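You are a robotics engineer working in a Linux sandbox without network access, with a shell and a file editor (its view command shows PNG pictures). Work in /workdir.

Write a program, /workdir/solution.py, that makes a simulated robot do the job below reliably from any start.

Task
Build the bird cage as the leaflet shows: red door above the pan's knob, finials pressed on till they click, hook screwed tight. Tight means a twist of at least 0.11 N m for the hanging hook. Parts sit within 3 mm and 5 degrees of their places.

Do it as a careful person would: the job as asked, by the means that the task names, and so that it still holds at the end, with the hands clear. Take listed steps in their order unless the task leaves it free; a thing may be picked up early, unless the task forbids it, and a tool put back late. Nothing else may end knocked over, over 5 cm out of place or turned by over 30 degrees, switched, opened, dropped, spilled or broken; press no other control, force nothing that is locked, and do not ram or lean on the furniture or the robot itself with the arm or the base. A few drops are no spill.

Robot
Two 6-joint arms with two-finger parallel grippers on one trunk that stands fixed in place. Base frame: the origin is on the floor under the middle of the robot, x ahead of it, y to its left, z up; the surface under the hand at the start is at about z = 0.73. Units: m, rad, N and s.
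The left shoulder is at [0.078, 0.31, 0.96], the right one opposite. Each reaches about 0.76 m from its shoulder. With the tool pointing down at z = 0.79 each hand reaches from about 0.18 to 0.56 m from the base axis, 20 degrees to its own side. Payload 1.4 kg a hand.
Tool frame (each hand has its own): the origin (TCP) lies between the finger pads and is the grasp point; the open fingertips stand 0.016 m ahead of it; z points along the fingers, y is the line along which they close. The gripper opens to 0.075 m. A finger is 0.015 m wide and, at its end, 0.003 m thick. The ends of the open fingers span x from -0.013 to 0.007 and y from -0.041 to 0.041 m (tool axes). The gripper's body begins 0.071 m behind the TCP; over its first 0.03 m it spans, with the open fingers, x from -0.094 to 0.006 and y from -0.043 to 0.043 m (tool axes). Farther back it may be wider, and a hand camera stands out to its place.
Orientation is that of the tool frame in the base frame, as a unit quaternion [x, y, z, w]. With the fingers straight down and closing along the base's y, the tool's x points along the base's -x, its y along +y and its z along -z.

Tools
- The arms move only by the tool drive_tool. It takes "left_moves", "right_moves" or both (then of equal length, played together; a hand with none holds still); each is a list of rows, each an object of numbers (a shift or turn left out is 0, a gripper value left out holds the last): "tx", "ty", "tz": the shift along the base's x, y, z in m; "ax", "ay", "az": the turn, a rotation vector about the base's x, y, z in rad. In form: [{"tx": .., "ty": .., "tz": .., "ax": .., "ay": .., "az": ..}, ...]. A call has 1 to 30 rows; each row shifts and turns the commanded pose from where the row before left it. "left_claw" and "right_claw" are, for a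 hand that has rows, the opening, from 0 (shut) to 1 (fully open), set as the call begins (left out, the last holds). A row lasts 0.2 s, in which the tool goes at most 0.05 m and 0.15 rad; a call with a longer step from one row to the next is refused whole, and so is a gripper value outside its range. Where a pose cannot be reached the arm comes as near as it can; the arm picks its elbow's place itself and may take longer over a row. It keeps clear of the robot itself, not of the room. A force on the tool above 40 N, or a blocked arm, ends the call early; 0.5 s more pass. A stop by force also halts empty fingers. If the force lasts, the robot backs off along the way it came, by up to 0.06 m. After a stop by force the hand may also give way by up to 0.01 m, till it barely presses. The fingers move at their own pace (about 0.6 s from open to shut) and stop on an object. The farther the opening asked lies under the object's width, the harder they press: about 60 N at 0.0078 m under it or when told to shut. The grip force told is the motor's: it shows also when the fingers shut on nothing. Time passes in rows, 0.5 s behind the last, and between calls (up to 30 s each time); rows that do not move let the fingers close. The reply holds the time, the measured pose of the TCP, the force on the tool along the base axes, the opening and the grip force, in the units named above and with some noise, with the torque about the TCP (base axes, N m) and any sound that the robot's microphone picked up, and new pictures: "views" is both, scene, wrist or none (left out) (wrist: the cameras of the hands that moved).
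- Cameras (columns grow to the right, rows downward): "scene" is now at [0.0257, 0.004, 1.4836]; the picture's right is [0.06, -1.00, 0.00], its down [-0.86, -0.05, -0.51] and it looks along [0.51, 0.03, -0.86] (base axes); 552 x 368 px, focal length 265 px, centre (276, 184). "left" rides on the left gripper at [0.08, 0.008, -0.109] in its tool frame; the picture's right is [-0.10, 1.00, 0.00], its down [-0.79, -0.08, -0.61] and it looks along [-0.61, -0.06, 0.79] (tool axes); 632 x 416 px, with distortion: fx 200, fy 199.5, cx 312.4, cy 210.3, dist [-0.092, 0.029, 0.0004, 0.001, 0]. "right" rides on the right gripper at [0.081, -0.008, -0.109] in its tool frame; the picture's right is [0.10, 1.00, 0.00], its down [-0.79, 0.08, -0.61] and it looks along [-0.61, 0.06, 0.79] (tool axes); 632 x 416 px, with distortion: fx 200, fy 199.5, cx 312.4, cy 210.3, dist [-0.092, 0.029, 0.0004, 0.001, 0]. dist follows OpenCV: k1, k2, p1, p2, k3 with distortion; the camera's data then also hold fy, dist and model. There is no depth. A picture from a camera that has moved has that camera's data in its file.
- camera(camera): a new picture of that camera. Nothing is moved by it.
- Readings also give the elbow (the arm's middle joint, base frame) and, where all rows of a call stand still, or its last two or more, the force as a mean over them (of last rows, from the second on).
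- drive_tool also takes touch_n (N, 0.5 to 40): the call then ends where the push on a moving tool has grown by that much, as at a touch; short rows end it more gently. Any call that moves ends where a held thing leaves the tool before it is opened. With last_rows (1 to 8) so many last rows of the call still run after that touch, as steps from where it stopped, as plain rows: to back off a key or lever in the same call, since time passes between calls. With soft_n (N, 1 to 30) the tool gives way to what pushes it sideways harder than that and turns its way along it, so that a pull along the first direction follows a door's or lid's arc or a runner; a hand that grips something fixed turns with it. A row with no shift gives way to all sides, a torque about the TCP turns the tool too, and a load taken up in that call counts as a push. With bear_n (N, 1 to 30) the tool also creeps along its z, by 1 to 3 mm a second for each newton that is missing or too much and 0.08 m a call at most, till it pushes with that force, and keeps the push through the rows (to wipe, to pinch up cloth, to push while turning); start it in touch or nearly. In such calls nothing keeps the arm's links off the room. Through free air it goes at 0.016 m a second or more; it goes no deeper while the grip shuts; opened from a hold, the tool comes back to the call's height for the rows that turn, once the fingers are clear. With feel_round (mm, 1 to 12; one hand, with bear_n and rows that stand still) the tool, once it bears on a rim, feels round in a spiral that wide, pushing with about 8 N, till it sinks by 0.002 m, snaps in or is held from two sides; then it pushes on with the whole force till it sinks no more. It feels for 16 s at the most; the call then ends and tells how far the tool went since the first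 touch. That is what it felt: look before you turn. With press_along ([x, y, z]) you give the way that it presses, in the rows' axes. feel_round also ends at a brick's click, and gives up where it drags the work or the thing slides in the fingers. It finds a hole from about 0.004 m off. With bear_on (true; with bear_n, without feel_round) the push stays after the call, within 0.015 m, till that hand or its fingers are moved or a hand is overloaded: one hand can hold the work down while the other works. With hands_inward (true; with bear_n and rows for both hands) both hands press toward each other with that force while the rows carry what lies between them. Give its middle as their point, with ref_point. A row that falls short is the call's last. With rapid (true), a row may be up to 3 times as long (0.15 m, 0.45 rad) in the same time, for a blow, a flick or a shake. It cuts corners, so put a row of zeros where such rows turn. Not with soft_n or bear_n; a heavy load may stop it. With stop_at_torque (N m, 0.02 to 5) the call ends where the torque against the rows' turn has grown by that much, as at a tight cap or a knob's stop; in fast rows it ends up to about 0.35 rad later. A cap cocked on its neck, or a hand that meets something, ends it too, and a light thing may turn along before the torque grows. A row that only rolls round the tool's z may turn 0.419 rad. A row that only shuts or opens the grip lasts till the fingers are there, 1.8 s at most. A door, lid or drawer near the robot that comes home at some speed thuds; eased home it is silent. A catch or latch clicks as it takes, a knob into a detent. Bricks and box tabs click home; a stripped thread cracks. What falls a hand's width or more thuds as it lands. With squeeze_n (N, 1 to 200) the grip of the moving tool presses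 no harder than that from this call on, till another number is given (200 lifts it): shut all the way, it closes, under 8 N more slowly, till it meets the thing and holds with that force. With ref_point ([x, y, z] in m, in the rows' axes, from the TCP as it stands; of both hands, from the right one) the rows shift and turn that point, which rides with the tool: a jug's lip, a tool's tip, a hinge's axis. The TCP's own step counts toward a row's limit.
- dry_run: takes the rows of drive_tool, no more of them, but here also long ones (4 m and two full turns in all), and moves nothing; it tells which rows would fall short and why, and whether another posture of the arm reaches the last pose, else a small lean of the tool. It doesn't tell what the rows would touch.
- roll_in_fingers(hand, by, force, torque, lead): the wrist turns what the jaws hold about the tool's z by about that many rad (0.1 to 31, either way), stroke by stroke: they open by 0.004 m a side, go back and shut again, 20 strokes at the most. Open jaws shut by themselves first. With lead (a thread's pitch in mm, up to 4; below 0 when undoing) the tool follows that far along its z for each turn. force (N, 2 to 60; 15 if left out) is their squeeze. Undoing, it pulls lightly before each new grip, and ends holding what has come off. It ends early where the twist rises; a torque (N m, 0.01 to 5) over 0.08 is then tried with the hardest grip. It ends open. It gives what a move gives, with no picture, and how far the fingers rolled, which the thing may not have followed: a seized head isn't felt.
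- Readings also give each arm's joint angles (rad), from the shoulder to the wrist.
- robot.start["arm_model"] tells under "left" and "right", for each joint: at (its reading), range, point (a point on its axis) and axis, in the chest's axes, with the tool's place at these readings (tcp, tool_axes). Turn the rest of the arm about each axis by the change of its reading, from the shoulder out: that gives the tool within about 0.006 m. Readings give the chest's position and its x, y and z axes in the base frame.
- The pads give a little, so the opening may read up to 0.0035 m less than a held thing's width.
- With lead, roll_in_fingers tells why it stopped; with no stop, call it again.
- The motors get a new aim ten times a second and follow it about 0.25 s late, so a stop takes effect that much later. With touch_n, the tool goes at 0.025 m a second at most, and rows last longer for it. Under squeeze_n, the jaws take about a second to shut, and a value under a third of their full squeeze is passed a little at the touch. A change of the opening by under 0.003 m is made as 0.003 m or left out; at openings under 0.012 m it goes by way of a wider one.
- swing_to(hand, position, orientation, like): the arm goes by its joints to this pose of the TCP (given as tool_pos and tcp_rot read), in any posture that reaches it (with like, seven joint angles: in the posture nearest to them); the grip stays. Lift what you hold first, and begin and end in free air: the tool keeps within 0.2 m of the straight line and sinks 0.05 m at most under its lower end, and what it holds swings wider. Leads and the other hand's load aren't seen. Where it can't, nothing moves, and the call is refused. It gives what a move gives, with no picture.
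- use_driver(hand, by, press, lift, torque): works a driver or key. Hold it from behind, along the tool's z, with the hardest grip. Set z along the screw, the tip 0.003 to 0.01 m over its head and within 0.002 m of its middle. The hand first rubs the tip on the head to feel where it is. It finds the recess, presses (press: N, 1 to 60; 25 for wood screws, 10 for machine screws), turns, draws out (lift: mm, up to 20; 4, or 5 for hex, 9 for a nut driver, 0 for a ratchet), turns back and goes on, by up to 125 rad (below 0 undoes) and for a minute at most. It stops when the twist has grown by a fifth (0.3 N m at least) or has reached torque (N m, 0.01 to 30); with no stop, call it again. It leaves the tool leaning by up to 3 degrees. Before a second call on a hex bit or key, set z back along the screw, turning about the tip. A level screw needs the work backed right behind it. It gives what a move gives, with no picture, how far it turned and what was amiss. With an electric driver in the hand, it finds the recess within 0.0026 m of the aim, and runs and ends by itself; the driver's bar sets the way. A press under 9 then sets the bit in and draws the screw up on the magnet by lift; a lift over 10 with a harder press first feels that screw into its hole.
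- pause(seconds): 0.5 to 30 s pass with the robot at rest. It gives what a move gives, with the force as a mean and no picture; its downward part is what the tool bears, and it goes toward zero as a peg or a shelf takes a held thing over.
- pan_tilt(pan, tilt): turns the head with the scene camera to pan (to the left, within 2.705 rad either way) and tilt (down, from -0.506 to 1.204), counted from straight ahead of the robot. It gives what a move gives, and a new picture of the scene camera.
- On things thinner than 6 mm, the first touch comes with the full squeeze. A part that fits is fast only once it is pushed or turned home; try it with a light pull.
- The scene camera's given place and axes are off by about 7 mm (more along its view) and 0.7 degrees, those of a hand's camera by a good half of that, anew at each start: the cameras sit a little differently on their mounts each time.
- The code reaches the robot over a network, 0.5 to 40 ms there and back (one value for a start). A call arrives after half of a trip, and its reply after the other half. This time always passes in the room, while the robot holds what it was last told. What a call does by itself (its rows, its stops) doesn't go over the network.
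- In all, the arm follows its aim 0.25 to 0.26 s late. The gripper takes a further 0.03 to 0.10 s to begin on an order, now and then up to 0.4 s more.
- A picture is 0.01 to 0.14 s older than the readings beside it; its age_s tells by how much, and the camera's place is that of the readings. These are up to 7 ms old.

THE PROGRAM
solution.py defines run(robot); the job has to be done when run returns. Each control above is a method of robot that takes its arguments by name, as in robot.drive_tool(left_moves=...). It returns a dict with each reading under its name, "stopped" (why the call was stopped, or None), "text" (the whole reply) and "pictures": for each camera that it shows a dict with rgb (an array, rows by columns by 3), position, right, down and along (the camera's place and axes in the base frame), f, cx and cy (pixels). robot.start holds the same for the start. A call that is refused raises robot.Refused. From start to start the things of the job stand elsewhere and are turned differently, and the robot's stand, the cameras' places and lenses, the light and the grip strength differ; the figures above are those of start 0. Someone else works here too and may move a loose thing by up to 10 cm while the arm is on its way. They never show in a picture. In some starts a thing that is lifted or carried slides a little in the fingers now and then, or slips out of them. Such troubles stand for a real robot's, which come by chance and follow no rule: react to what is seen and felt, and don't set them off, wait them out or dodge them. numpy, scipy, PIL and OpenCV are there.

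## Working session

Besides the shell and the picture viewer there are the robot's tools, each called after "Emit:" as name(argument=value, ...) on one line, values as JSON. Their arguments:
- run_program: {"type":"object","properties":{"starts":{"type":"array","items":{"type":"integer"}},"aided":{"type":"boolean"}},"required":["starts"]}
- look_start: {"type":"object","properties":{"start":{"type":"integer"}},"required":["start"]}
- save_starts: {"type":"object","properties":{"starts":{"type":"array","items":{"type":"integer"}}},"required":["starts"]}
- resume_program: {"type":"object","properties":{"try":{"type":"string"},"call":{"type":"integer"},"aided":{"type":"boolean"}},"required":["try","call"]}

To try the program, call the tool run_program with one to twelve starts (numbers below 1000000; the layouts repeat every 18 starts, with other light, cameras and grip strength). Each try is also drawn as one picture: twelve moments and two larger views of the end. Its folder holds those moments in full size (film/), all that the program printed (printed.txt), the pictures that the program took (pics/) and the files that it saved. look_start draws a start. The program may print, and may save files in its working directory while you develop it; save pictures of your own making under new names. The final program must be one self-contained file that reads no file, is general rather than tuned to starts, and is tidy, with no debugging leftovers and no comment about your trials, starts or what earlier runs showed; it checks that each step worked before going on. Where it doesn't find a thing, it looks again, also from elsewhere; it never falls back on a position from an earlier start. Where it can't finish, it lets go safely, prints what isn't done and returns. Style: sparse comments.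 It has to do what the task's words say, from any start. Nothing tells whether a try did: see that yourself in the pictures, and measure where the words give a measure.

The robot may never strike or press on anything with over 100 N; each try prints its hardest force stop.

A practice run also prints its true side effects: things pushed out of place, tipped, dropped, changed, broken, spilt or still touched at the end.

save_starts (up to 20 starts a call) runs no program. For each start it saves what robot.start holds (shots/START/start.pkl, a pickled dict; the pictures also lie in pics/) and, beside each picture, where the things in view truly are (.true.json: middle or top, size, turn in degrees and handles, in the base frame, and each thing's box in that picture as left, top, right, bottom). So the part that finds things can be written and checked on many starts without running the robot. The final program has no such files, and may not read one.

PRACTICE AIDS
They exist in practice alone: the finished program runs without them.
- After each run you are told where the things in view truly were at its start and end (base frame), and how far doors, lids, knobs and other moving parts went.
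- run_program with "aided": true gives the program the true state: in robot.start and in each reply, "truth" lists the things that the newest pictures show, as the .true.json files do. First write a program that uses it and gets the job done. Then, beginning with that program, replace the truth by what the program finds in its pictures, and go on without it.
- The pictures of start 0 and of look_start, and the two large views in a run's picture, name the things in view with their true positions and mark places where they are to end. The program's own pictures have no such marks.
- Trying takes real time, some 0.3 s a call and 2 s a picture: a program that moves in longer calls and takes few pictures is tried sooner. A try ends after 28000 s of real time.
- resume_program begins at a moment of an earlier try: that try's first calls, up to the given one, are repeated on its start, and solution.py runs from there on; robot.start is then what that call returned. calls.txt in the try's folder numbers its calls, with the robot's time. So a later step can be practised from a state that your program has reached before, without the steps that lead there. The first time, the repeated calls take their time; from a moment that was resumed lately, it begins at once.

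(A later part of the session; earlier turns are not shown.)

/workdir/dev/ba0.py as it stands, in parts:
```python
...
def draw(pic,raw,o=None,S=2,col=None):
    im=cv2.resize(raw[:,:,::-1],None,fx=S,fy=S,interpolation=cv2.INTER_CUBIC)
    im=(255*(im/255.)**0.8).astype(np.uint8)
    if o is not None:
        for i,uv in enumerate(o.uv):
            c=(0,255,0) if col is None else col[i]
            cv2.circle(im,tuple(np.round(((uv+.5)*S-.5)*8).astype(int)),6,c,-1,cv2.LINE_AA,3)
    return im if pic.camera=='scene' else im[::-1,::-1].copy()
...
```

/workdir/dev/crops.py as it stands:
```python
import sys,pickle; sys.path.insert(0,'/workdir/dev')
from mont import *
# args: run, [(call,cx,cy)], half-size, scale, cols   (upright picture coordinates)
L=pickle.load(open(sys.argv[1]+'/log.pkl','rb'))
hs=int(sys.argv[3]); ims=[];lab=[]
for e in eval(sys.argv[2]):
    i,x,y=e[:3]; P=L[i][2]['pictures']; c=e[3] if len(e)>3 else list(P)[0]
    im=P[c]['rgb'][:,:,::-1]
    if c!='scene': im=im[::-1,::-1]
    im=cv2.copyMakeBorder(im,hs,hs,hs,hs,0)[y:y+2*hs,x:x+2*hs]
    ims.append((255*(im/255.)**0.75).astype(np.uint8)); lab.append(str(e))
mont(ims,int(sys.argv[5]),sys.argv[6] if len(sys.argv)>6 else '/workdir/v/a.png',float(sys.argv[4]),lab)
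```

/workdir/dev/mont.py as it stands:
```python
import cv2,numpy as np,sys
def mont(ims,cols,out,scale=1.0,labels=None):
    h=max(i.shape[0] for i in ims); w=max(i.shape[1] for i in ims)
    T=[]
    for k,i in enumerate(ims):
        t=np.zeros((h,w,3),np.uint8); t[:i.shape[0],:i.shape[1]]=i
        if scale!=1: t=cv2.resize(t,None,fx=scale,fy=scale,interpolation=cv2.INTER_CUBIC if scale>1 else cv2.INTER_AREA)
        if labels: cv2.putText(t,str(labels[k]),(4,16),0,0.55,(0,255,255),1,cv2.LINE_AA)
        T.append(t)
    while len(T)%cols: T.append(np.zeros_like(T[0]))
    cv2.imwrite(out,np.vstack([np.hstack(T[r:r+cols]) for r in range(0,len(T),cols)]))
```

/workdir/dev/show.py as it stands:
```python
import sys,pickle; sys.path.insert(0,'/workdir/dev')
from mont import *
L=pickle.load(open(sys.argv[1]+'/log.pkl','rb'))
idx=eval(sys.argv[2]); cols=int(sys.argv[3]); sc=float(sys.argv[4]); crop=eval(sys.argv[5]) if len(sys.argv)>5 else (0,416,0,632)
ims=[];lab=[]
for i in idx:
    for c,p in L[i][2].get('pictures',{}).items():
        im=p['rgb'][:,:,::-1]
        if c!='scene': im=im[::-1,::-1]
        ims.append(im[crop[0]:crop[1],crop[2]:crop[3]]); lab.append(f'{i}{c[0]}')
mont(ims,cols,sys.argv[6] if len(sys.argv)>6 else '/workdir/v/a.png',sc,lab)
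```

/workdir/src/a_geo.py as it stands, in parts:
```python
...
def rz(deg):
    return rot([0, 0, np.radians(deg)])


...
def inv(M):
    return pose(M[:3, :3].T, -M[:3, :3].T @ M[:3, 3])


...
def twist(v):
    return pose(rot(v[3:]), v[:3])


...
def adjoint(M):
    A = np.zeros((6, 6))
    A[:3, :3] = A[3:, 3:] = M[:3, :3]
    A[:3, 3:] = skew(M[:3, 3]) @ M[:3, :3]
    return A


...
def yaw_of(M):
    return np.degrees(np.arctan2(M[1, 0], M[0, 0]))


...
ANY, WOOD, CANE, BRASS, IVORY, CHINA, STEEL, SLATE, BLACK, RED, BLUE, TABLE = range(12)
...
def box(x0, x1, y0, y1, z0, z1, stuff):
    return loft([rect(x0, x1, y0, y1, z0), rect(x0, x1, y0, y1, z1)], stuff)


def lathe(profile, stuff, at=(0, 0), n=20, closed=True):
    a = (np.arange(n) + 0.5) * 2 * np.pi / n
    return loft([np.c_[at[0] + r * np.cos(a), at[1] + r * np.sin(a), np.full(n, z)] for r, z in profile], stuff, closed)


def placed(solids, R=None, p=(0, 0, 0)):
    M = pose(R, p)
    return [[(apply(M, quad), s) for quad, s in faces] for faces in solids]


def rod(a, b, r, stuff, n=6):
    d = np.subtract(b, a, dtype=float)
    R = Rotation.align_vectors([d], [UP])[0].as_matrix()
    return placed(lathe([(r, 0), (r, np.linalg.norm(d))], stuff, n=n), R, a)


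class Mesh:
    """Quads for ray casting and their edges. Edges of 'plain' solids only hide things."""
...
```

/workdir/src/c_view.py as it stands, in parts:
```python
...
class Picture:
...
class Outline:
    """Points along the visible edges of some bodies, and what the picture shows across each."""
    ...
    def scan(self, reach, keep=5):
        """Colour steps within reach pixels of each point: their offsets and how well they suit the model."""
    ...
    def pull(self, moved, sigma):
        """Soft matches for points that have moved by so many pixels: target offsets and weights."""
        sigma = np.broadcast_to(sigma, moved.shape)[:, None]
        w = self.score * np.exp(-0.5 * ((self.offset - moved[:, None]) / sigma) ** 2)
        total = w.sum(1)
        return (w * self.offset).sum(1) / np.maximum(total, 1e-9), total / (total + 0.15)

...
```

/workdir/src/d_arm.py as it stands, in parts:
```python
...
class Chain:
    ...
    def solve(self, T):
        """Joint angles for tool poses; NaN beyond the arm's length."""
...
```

View /workdir/v/a.png

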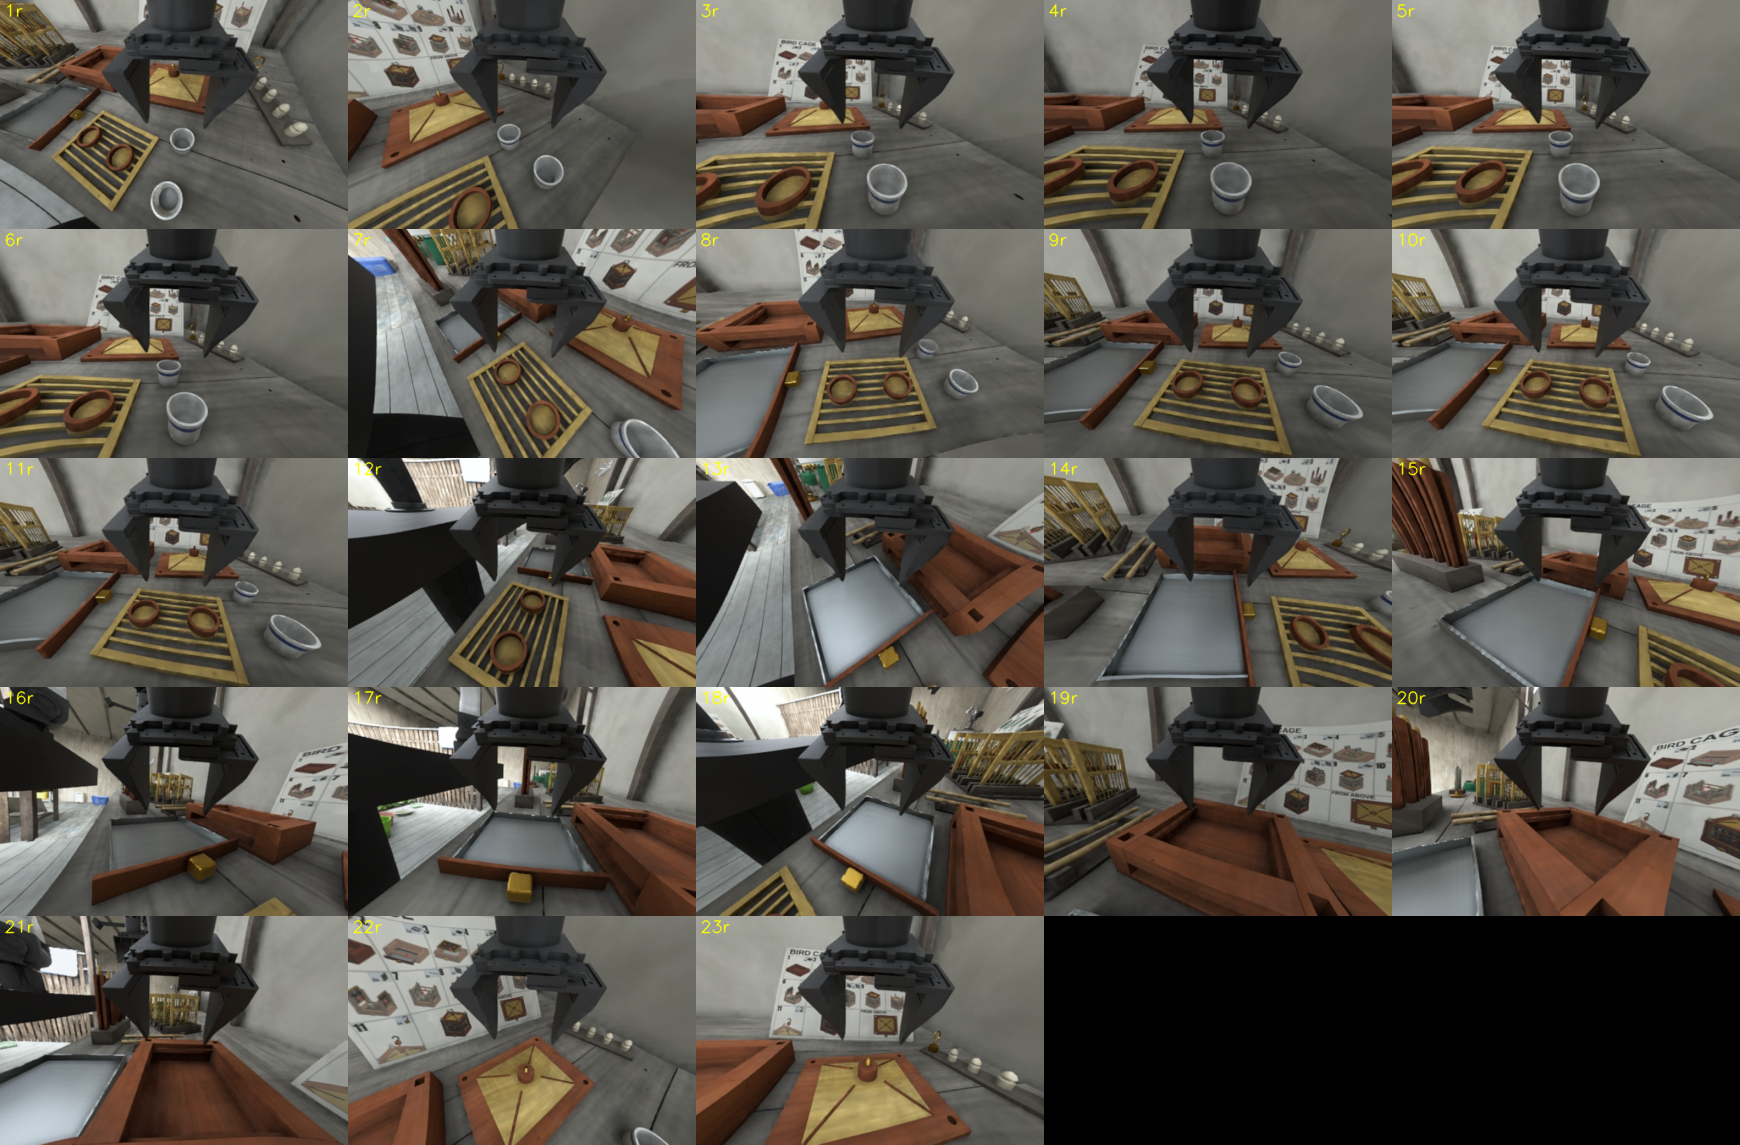

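```bash
cd /workdir && cat > dev/dims.py <<'E'
exec(open('/workdir/dev/ba0.py').read().split("if __name__")[0])
V,P,D,mask,P0=pickle.load(open('dev/ba2.pkl','rb'))
print(' '.join(f'{k}={v:.1f}' for k,v in D.items()))
for n,X in P: print(n,X[:3,3].round(4),round(yaw_of(X),1))
pickle.dump(([(v['i'],v['c'],v['C']) for v in V],P,D),open('dev/ba3.pkl','wb'))
E
python3 dev/dims.py; rm dev/ba.pkl dev/ba2.pkl; python3 dev/show.py runs/004_start1 "list(range(26,41))+list(range(56,71))" 6 0.5
```

```text
b_hx=103.2 b_hy=82.9 b_h=45.4 b_ix=77.1 b_iy=59.2 b_floor=7.2 b_slot=27.2 b_px=90.1 b_py=69.8 b_hole=6.2 b_lx=71.4 b_lz0=28.8 b_lz1=35.2 p_hx=73.8 p_y0=-70.8 p_y1=69.1 p_h=14.1 p_t=0.6 p_bx=85.0 p_bt=4.5 p_bz0=-0.6 p_bz1=17.6 p_kx=10.2 p_ky=-93.5 p_kz0=2.8 p_kz1=14.5 g_hx=76.2 g_hy=58.2 g_t=5.5 g_fx=8.9 g_fy=7.7 g_bw=1.8 g_bp=13.1 g_bz=4.5 g_cx=40.0 g_ro=20.7 g_ri=16.8 g_z0=6.8 g_z1=15.9 g_rd=23.1 r_hx=103.0 r_hy=83.0 r_t=8.2 r_px=72.3 r_py=60.1 r_ap=32.5 r_br=13.9 r_bz=46.8 r_sr=2.4 r_sz=57.5 r_hr=4.6 c_r0=15.5 c_r1=18.5 c_r2=17.7 c_z1=27.6 c_h=29.9 c_ri=16.6 c_b0=19.8 c_b1=24.3 o_w=10.7 o_g=3.8 o_c=6.0 o_z0=31.8 o_z1=171.3 o_pr=3.9 o_pz=188.8 o_h=193.0 o_pt=2.0 o_tw=5.0 l_hx=83.5 s_hx=63.5 n_t=2.9 n_h=139.0 n_st=9.9 n_top=13.4 n_bot=14.3 n_m0=78.6 n_m1=86.0 n_mt=2.9 s_cx=28.0 s_cw=8.6 s_ci=6.0 s_cy=14.7 s_z0=78.4 s_z1=86.4 s_z2=95.5 e_r=4.8 e_l=85.9 f_r=8.5 f_z1=18.5 f_rn=5.3 f_zn=15.4 f_rb=8.1 f_zb=21.2 f_h=30.0 h_r=12.8 h_z=14.5 h_z2=19.4 h_cz=41.7 h_R=14.0 h_w=2.2 k_hx=100.3 k_hy=27.0 k_h=37.4 t_hx=110.0 t_hy=24.8 t_h=7.0 q_hx=59.4 q_hy=32.2 q_h=4.8 q_w=4.6 q_z=20.2 q_n=5.1 q_p=20.7 a_hx=85.0 a_hy=100.4 a_h=7.5 a_g=3.9 a_w=12.7 a_z=31.0 a_p=52.2 n_bp=13.0 n_br=1.4 s_bp=12.0
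base [0.4922 0.0801 0.7299] -90.1
pan [0.3092 0.0875 0.7299] 4.1
grate [ 0.2841 -0.114   0.7306] -94.7
cup [ 0.3397 -0.2368  0.7301] 9.0
cup [ 0.261  -0.2465  0.7299] -140.0
post [0.2729 0.414  0.7358] -84.5
post [0.2775 0.3623 0.7359] -85.3
post [0.2826 0.3103 0.7358] -88.0
post [0.2864 0.2573 0.7357] -79.8
long [0.45   0.5151 0.7377] 28.7
long [0.475  0.4695 0.7377] 28.7
short [0.5001 0.4239 0.7377] 28.6
short [0.5249 0.3779 0.7377] 28.6
perch [0.4284 0.2661 0.7506] 9.7
perch [0.4351 0.2265 0.7506] 9.6
roof [ 0.494  -0.1589  0.7297] -85.8
strip [ 0.508  -0.3809  0.7296] 21.9
hook [ 0.5877 -0.3491  0.7372] -67.2
finial [ 0.543  -0.3668  0.737 ] -5.4
finial [ 0.504  -0.3825  0.7367] 1.7
finial [ 0.465  -0.3982  0.7367] 3.3
finial [ 0.4292 -0.4174  0.7354] -1.7
block [0.2789 0.3356 0.7299] -84.7
rest [0.4316 0.2454 0.7299] 9.8
rack [0.4875 0.4468 0.7299] 28.7
```

View /workdir/v/a.png

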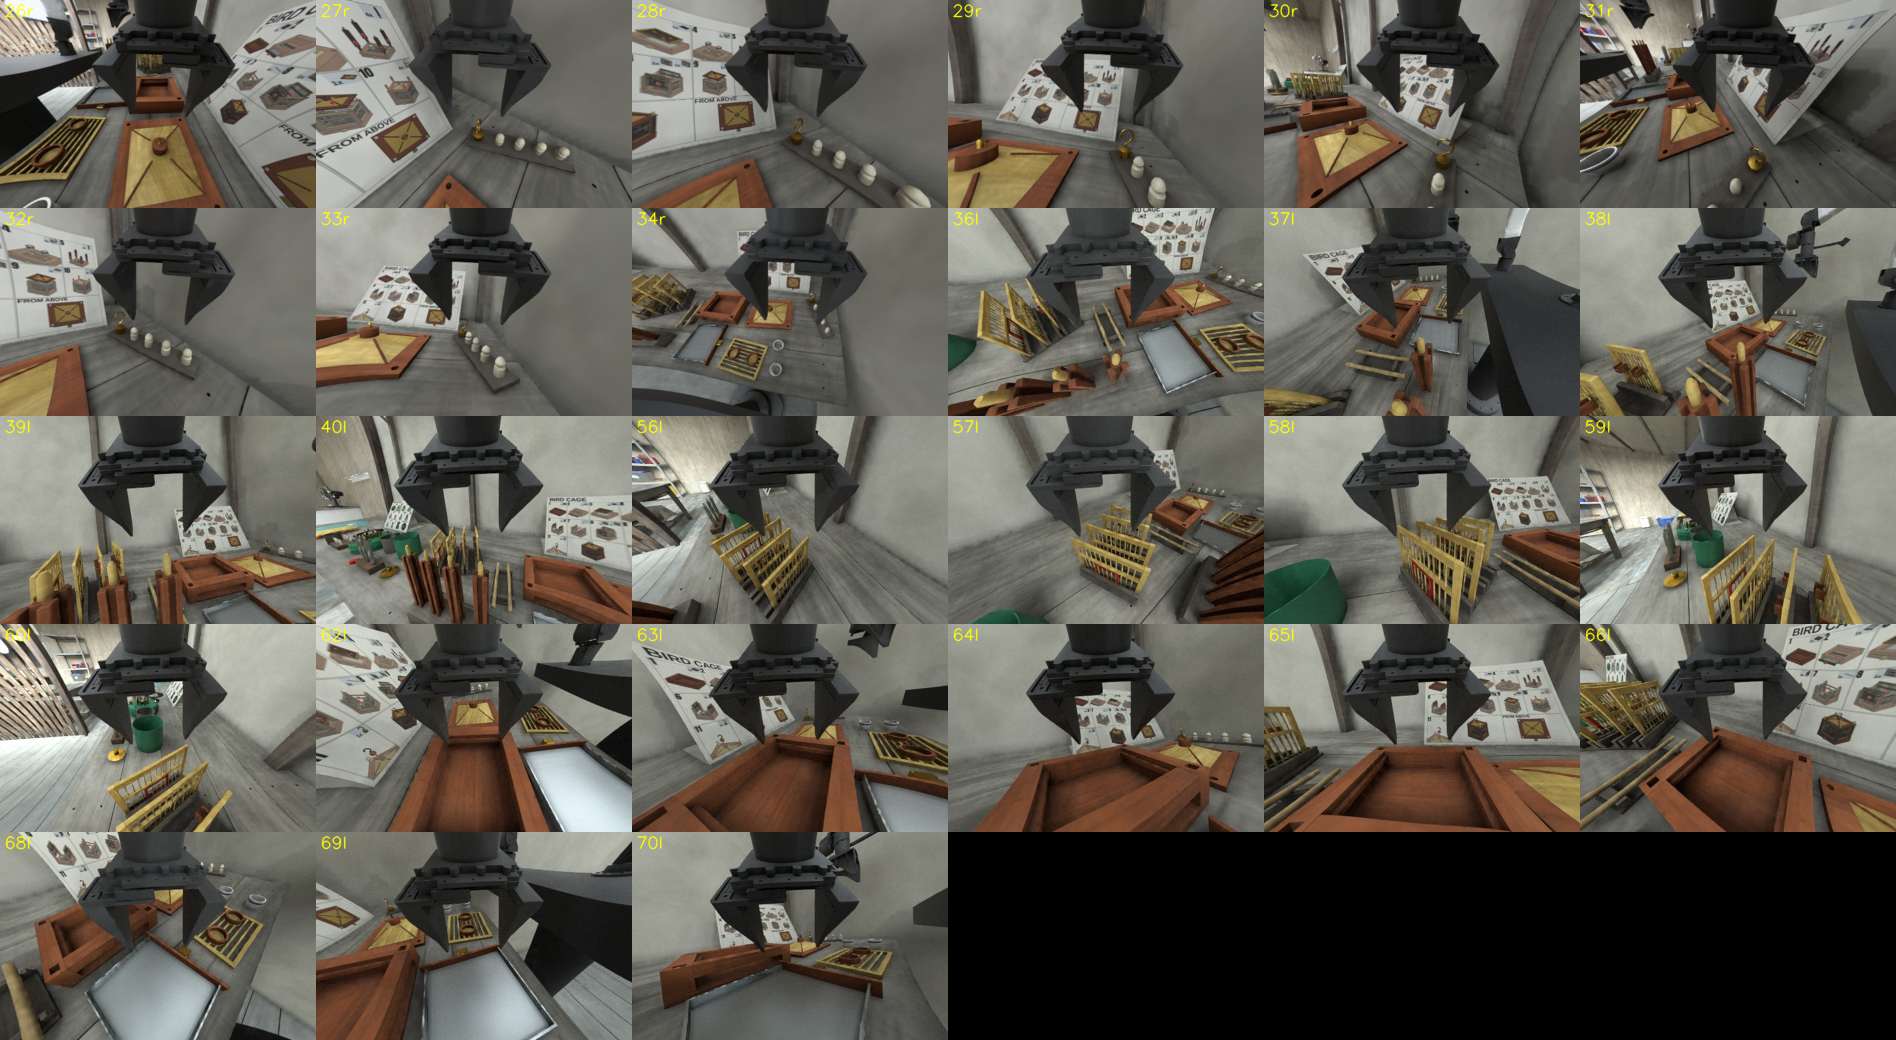

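```bash
cd /workdir && python3 dev/crops.py runs/004_start1 "[(57,320,310),(58,345,330),(60,330,350),(29,365,295),(30,360,315),(31,350,310)]" 70 4 3
```

```text
(no output)
```

View /workdir/v/a.png

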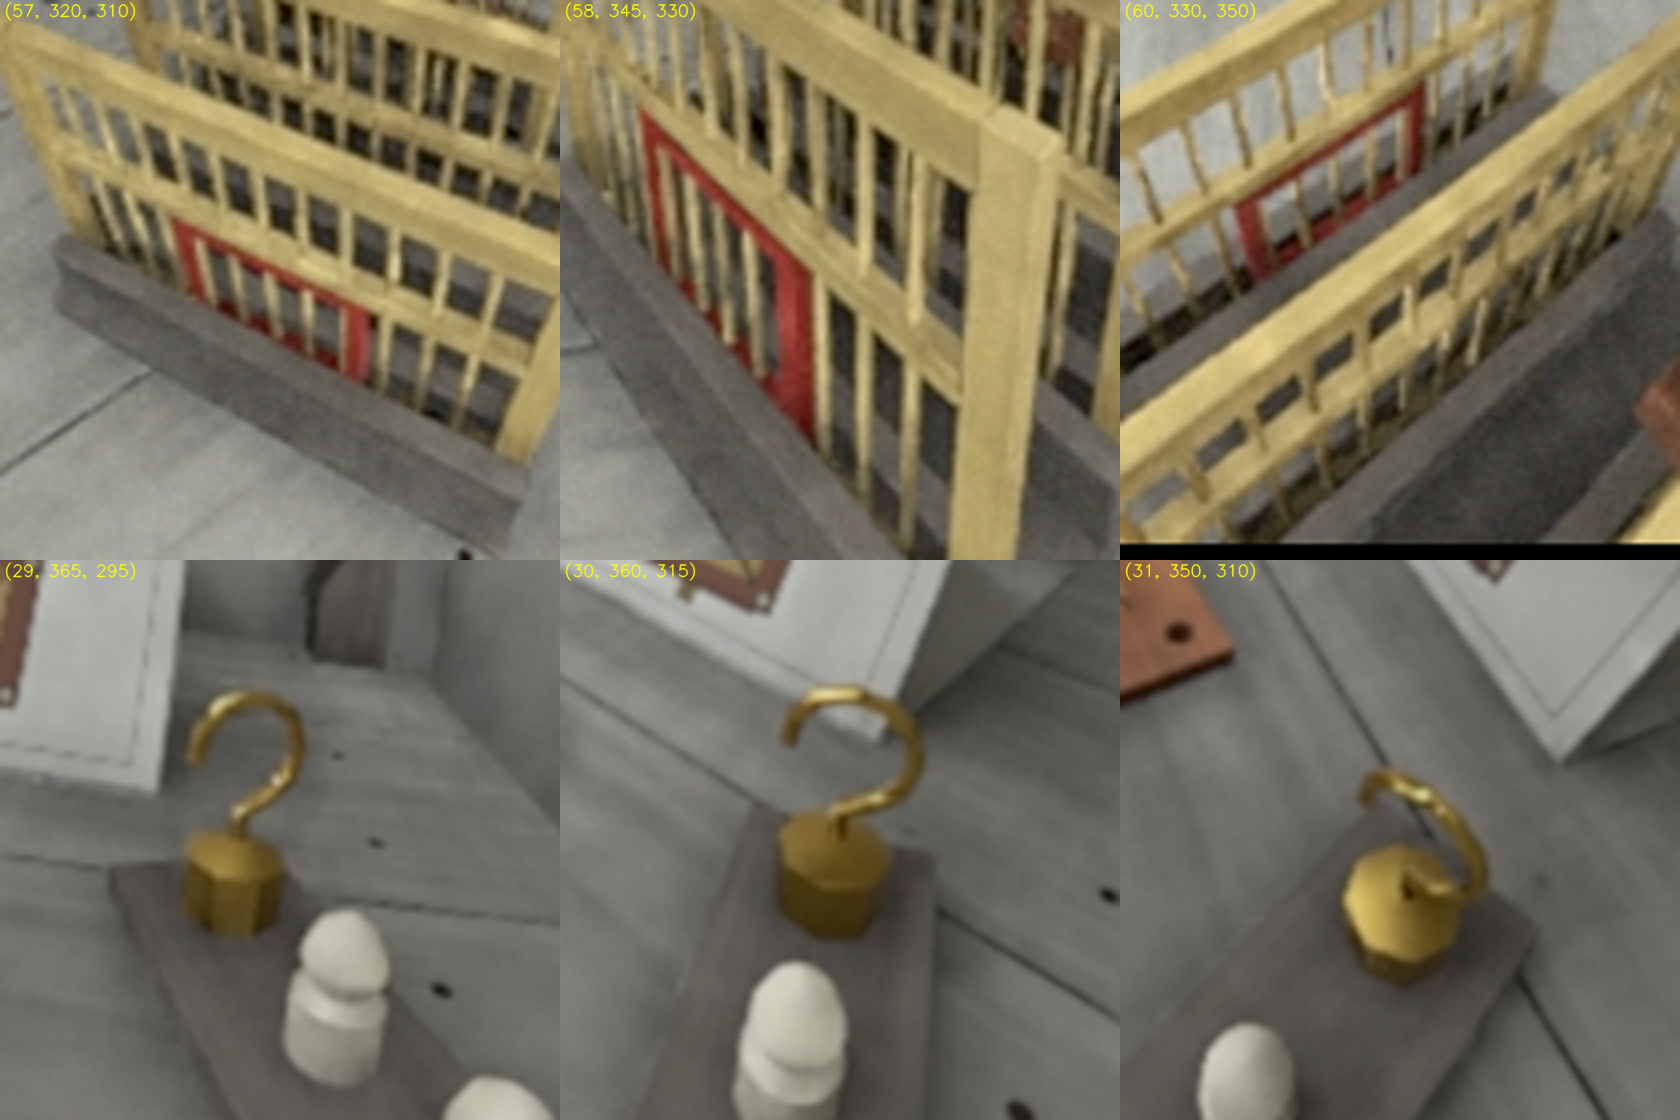

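```bash
cd /workdir && cat > dev/fit_small.py <<'E'
exec(open('/workdir/dev/ba0.py').read().split("if __name__")[0])
V,P,D,=pickle.load(open('dev/ba3.pkl','rb')); L=pickle.load(open('runs/004_start1/log.pkl','rb'))
V=[(Picture(c,L[i][2]['pictures'][c]),C,L[i][2]['pictures'][c]['rgb']) for i,c,C in V if 22<=i<=33]; del L
P=[[n,X] for n,X in P if n in('finial','hook','strip')]
D=dict(r0=8.5,z1=14,z2=17,rn=5,z3=21,r3=7.4,z4=25,r4=6.8,z5=29,r5=4.5,z6=32,hr=12.8,hz=14.5,hz2=19.4,cz=41.7,R=14,w=2.,ho=0.,tx=110,ty=24.8,tz=7)
def build(D):
    globals().update(D); M={}
    M['finial']=Mesh(lathe([(r0,0),(r0,z1),(rn,z2),(r3,z3),(r4,z4),(r5,z5),(1,z6)],IVORY,n=16))
    s=placed(lathe([(hr,0),(hr,hz),(3,hz2)],BRASS,n=8),rz(ho))
    pts=[(0,0,hz2),(0,0,cz-R-2)]+[(R*np.cos(a),0,cz+R*np.sin(a)) for a in np.radians(np.linspace(-50,180,9))]
    for a,b in zip(pts,pts[1:]): s+=rod(a,b,w,BRASS)
    M['hook']=Mesh(s); M['strip']=Mesh(box(-tx,tx,-ty,ty,0,tz,SLATE))
    return M
for n,X in P:
    if n!='strip': X[:3,:3]=rz(yaw_of(X)); X[2,3]=.7368
keys=list(D); D0=dict(D)
for it,sg in enumerate((2,2,1.5,1.5,1,1,1,.8,.8,.8)):
    M=build(D); DE=[{n:(m.edges-M[n].edges)/.02 for n,m in build({**D,k:D[k]+.02}).items()} for k in keys]
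    N=6*len(P)+len(keys)+6*len(V); H=np.zeros((N,N)); g=np.zeros(N)
    for vi,(pic,C,raw) in enumerate(V):
        B=[(M[n],inv(C)@X) for n,X in P]; o=Outline(pic,B,range(len(P)),1.5)
        if not len(o.uv): continue
        o.scan(2.5*sg+1); t,w_=o.pull(np.zeros(len(o.uv)),sg); w_=w_/(sg*2)**2*(o.uv[:,1]<185)
        J=np.zeros((len(t),N))
        for b,(n,X) in enumerate(P):
            s=np.flatnonzero(o.body==b); J[s,6*b:6*b+6]=o.gain[s]@adjoint(B[b][1]); gl=o.gain[s,:3]@B[b][1][:3,:3]
            for j,e in enumerate(DE):
                ee=e[n][o.edge[s]]; J[s,6*len(P)+j]=(gl*(ee[:,0]*(1-o.along[s,None])+ee[:,1]*o.along[s,None])).sum(1)
        J[:,N-6*len(V)+6*vi:N-6*len(V)+6*vi+6]=-o.gain
        H+=(J.T*w_)@J; g+=(J.T*w_)@t
    pr=np.r_[np.concatenate([[.005,.005,.00005,1e-5,1e-5,.2 if n!='finial' else 1e-5] for n,X in P]),[10 if k=='ho' else 2 for k in keys],np.tile([.0003]*3+[.001]*3,len(V))]
    mean=np.r_[np.zeros(6*len(P)),[D0[k]-D[k] for k in keys],np.zeros(6*len(V))]
    Hp=H+np.diag(1/pr**2); x=np.linalg.solve(Hp,g+mean/pr**2); sd=np.sqrt(np.diag(np.linalg.inv(Hp)))
    for b in range(len(P)): P[b][1]=P[b][1]@twist(x[6*b:6*b+6])
    for j,k in enumerate(keys): D[k]+=x[6*len(P)+j]
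print('  '.join(f'{k}={D[k]:.1f}({sd[6*len(P)+j]:.1f})' for j,k in enumerate(keys)))
for n,X in P: print(n,(inv(P[0][1])@X)[:3,3].round(4)*1000,round(yaw_of(inv(P[0][1])@X),1))
M=build(D); ims=[]
for k,(x,y) in ((6,(400,275)),(7,(375,310)),(8,(350,330)),(9,(335,335))):
    pic,C,raw=V[k]; o=Outline(pic,[(M[n],inv(C)@X) for n,X in P],range(len(P)),2); ims.append(draw(pic,raw,o,6)[(y-70)*6:(y+70)*6,(x-70)*6:(x+70)*6])
mont(ims,2,'v/a.png',.8)
E
python3 dev/fit_small.py
```

```text
r0=8.9(0.1)  z1=13.2(0.5)  z2=16.7(1.6)  rn=4.2(1.7)  z3=20.5(0.2)  r3=8.3(0.1)  z4=25.6(0.7)  r4=6.3(0.4)  z5=28.1(1.3)  r5=3.7(1.4)  z6=30.0(0.4)  hr=12.7(0.1)  hz=15.0(0.4)  hz2=19.6(0.6)  cz=42.1(0.2)  R=13.8(0.1)  w=2.1(0.1)  ho=18.7(2.5)  tx=110.0(0.2)  ty=24.8(0.1)  tz=6.9(0.1)
strip [0. 0. 0.] 0.0
hook [85.9 -0.3  7.4] -89.8
finial [37.9 -0.2  7.4] -27.4
finial [-4.1 -0.1  7.3] -20.3
finial [-46.2  -0.1   7.3] -18.7
finial [-88.1  -0.1   7.3] -23.7
```

View /workdir/v/a.png

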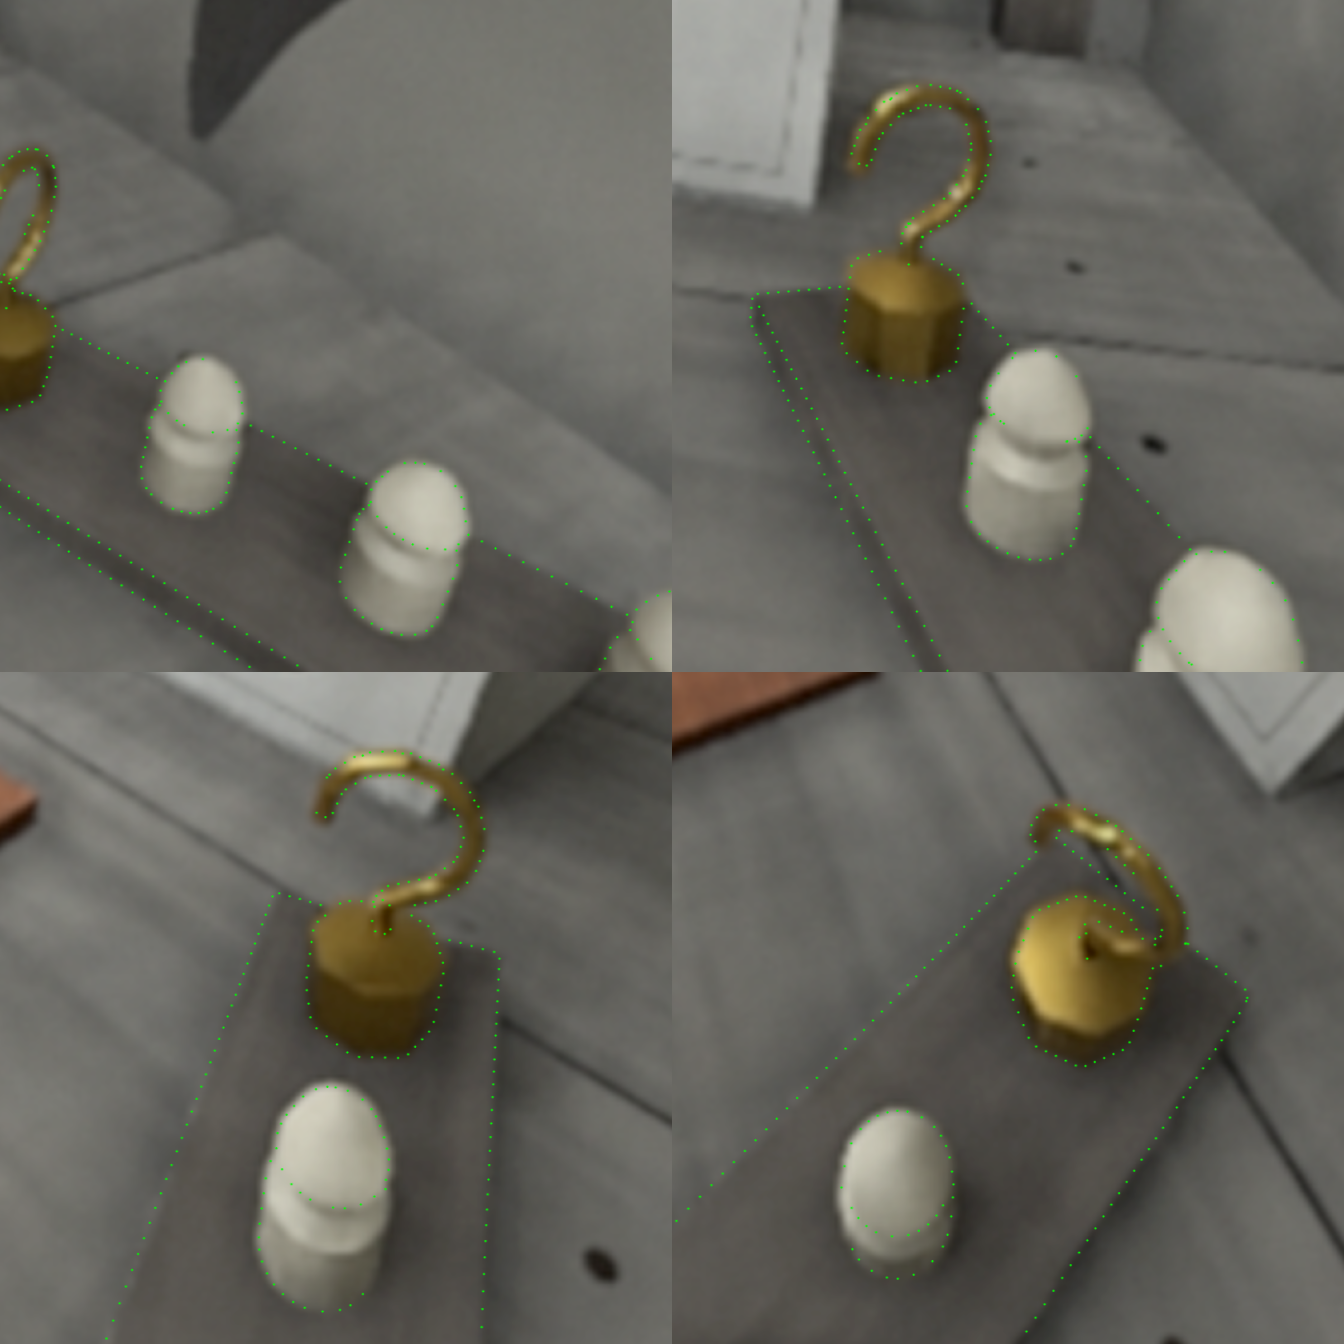

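```bash
cd /workdir && ls runs/006_start1 runs/005_start1 runs/005_start1/pics | head -40; head -5 runs/005_start1/calls.txt | cut -c1-250; python3 - <<'E'
import pickle
L=pickle.load(open('runs/005_start1/log.pkl','rb'))
for n,k,o in L:
    if 'touch_n' in k or 'bear_n' in k: print(repr(o['stopped']),o['text'][:1200]); print()
print(repr(L[121][2]['stopped']),L[121][2]['text'][:300])
E
df -h /workdir | tail -1
```

```text
runs/005_start1:
calls.txt
film
film.png
log.pkl
pics
printed.txt
solution.py

runs/005_start1/pics:
000_left.json
000_left.png
000_right.json
000_right.png
000_scene.json
000_scene.png
126_left.json
126_left.png
126_right.json
126_right.png
127_left.json
127_left.png
127_right.json
127_right.png
128_left.json
128_left.png
128_right.json
128_right.png
130_left.json
130_left.png
130_right.json
130_right.png
131_left.json
131_left.png
131_right.json
131_right.png
132_left.json
132_left.png
132_right.json
132_right.png
1 2.3 s drive_tool
2 3.4 s drive_tool
3 4.5 s drive_tool
4 5.5 s drive_tool
5 6.4 s drive_tool
"stopped in row 7 (right hand): the force on the tool changed by as much as was asked; the commanded pose now lies on the row's line, as far along as the tool got" time_s: 77.0
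left_tool_pos: [0.2721, 0.4478, 0.9959]
left_tcp_rot: [-0.001, 1.0, 0.008, 0.001]
left_force: [-0.5, -0.3, 0.7]
left_torque: [0.0, 0.0, -0.03]
left_gripper_width: 0.0749
left_gripper_force: 0.1
left_joint angles: [-0.517, 0.08, 0.0, 1.679, 1.372, 1.585, -0.513]
left_elbow: [0.0959, 0.3199, 1.2227]
right_tool_pos: [0.3861, -0.3095, 0.7488]
right_tcp_rot: [0.001, 0.976, 0.0, 0.217]
right_force: [0.5, 0.0, 0.0]
right_torque: [0.01, 0.03, 0.02]
right_gripper_width: 0.0
right_gripper_force: 38.9
right_joint angles: [-0.033, 0.436, 0.0, 2.391, -0.124, 1.557, -0.028]
right_elbow: [0.191, -0.3039, 1.1988]
right joints allow a turn about the tool's z of: [2.094, -2.094]
chest position: [0.0001, -0.0, 0.9598]
chest axes: [[1.0, 0.0, 0.0], [0.0, 1.0, 0.0], [0.0, 0.0, 1.0]]
head pan, tilt: [0.19, 1.138]
stopped in row 7 (right hand): the force on the tool changed by as much as was asked; the commanded pose now lies on the row's line, as far along as the tool got

None time_s: 103.9
left_tool_pos: [0.2721, 0.4478, 0.9959]
left_tcp_rot: [-0.001, 1.0, 0.008, 0.001]
left_force: [0.6, 0.7, -0.3]
left_mean force: [0.05, 0.06, -0.08]
left_torque: [0.01, -0.01, 0.01]
left_gripper_width: 0.0749
left_gripper_force: 0.1
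left_joint angles: [-0.517, 0.08, 0.0, 1.679, 1.372, 1.585, -0.513]
left_elbow: [0.0959, 0.3199, 1.2227]
right_tool_pos: [0.3855, -0.2989, 0.7482]
right_tcp_rot: [0.001, 0.977, -0.002, 0.215]
right_force: [-3.4, -0.9, 6.2]
right_mean force: [-2.64, -0.58, 5.16]
right_torque: [-0.01, 0.03, -0.03]
right_gripper_width: 0.0
right_gripper_force: 39.4
right_joint angles: [0.007, 0.436, 0.0, 2.389, -0.119, 1.58, 0.005]
right_elbow: [0.192, -0.299, 1.1991]
right joints allow a turn about the tool's z of: [2.094, -2.094]
chest position: [-0.0, -0.0, 0.9598]
chest axes: [[1.0, 0.0, 0.0001], [0.0, 1.0, -0.0001], [-0.0001, 0.0001, 1.0]]
head pan, tilt: [0.19, 1.138]

None time_s: 135.7
left_tool_pos: [0.4347, 0.1157, 0.9922]
left_tcp_rot: [0.339, 0.906, -0.063, 0.244]
left_force: [7.2, -0.1, -3.7]
left_mean force: [7.01, 0.19, -4.25]
left_torque: [0.34, 0.69, 0.53]
left_gripper_width: 0.0746
left_gripper_force: 0.1
left_joint angles: [0.452, 0.255, 0.0, 1.524, 0.859,
/dev/vda        252G  1.6G   80G   2% /
```

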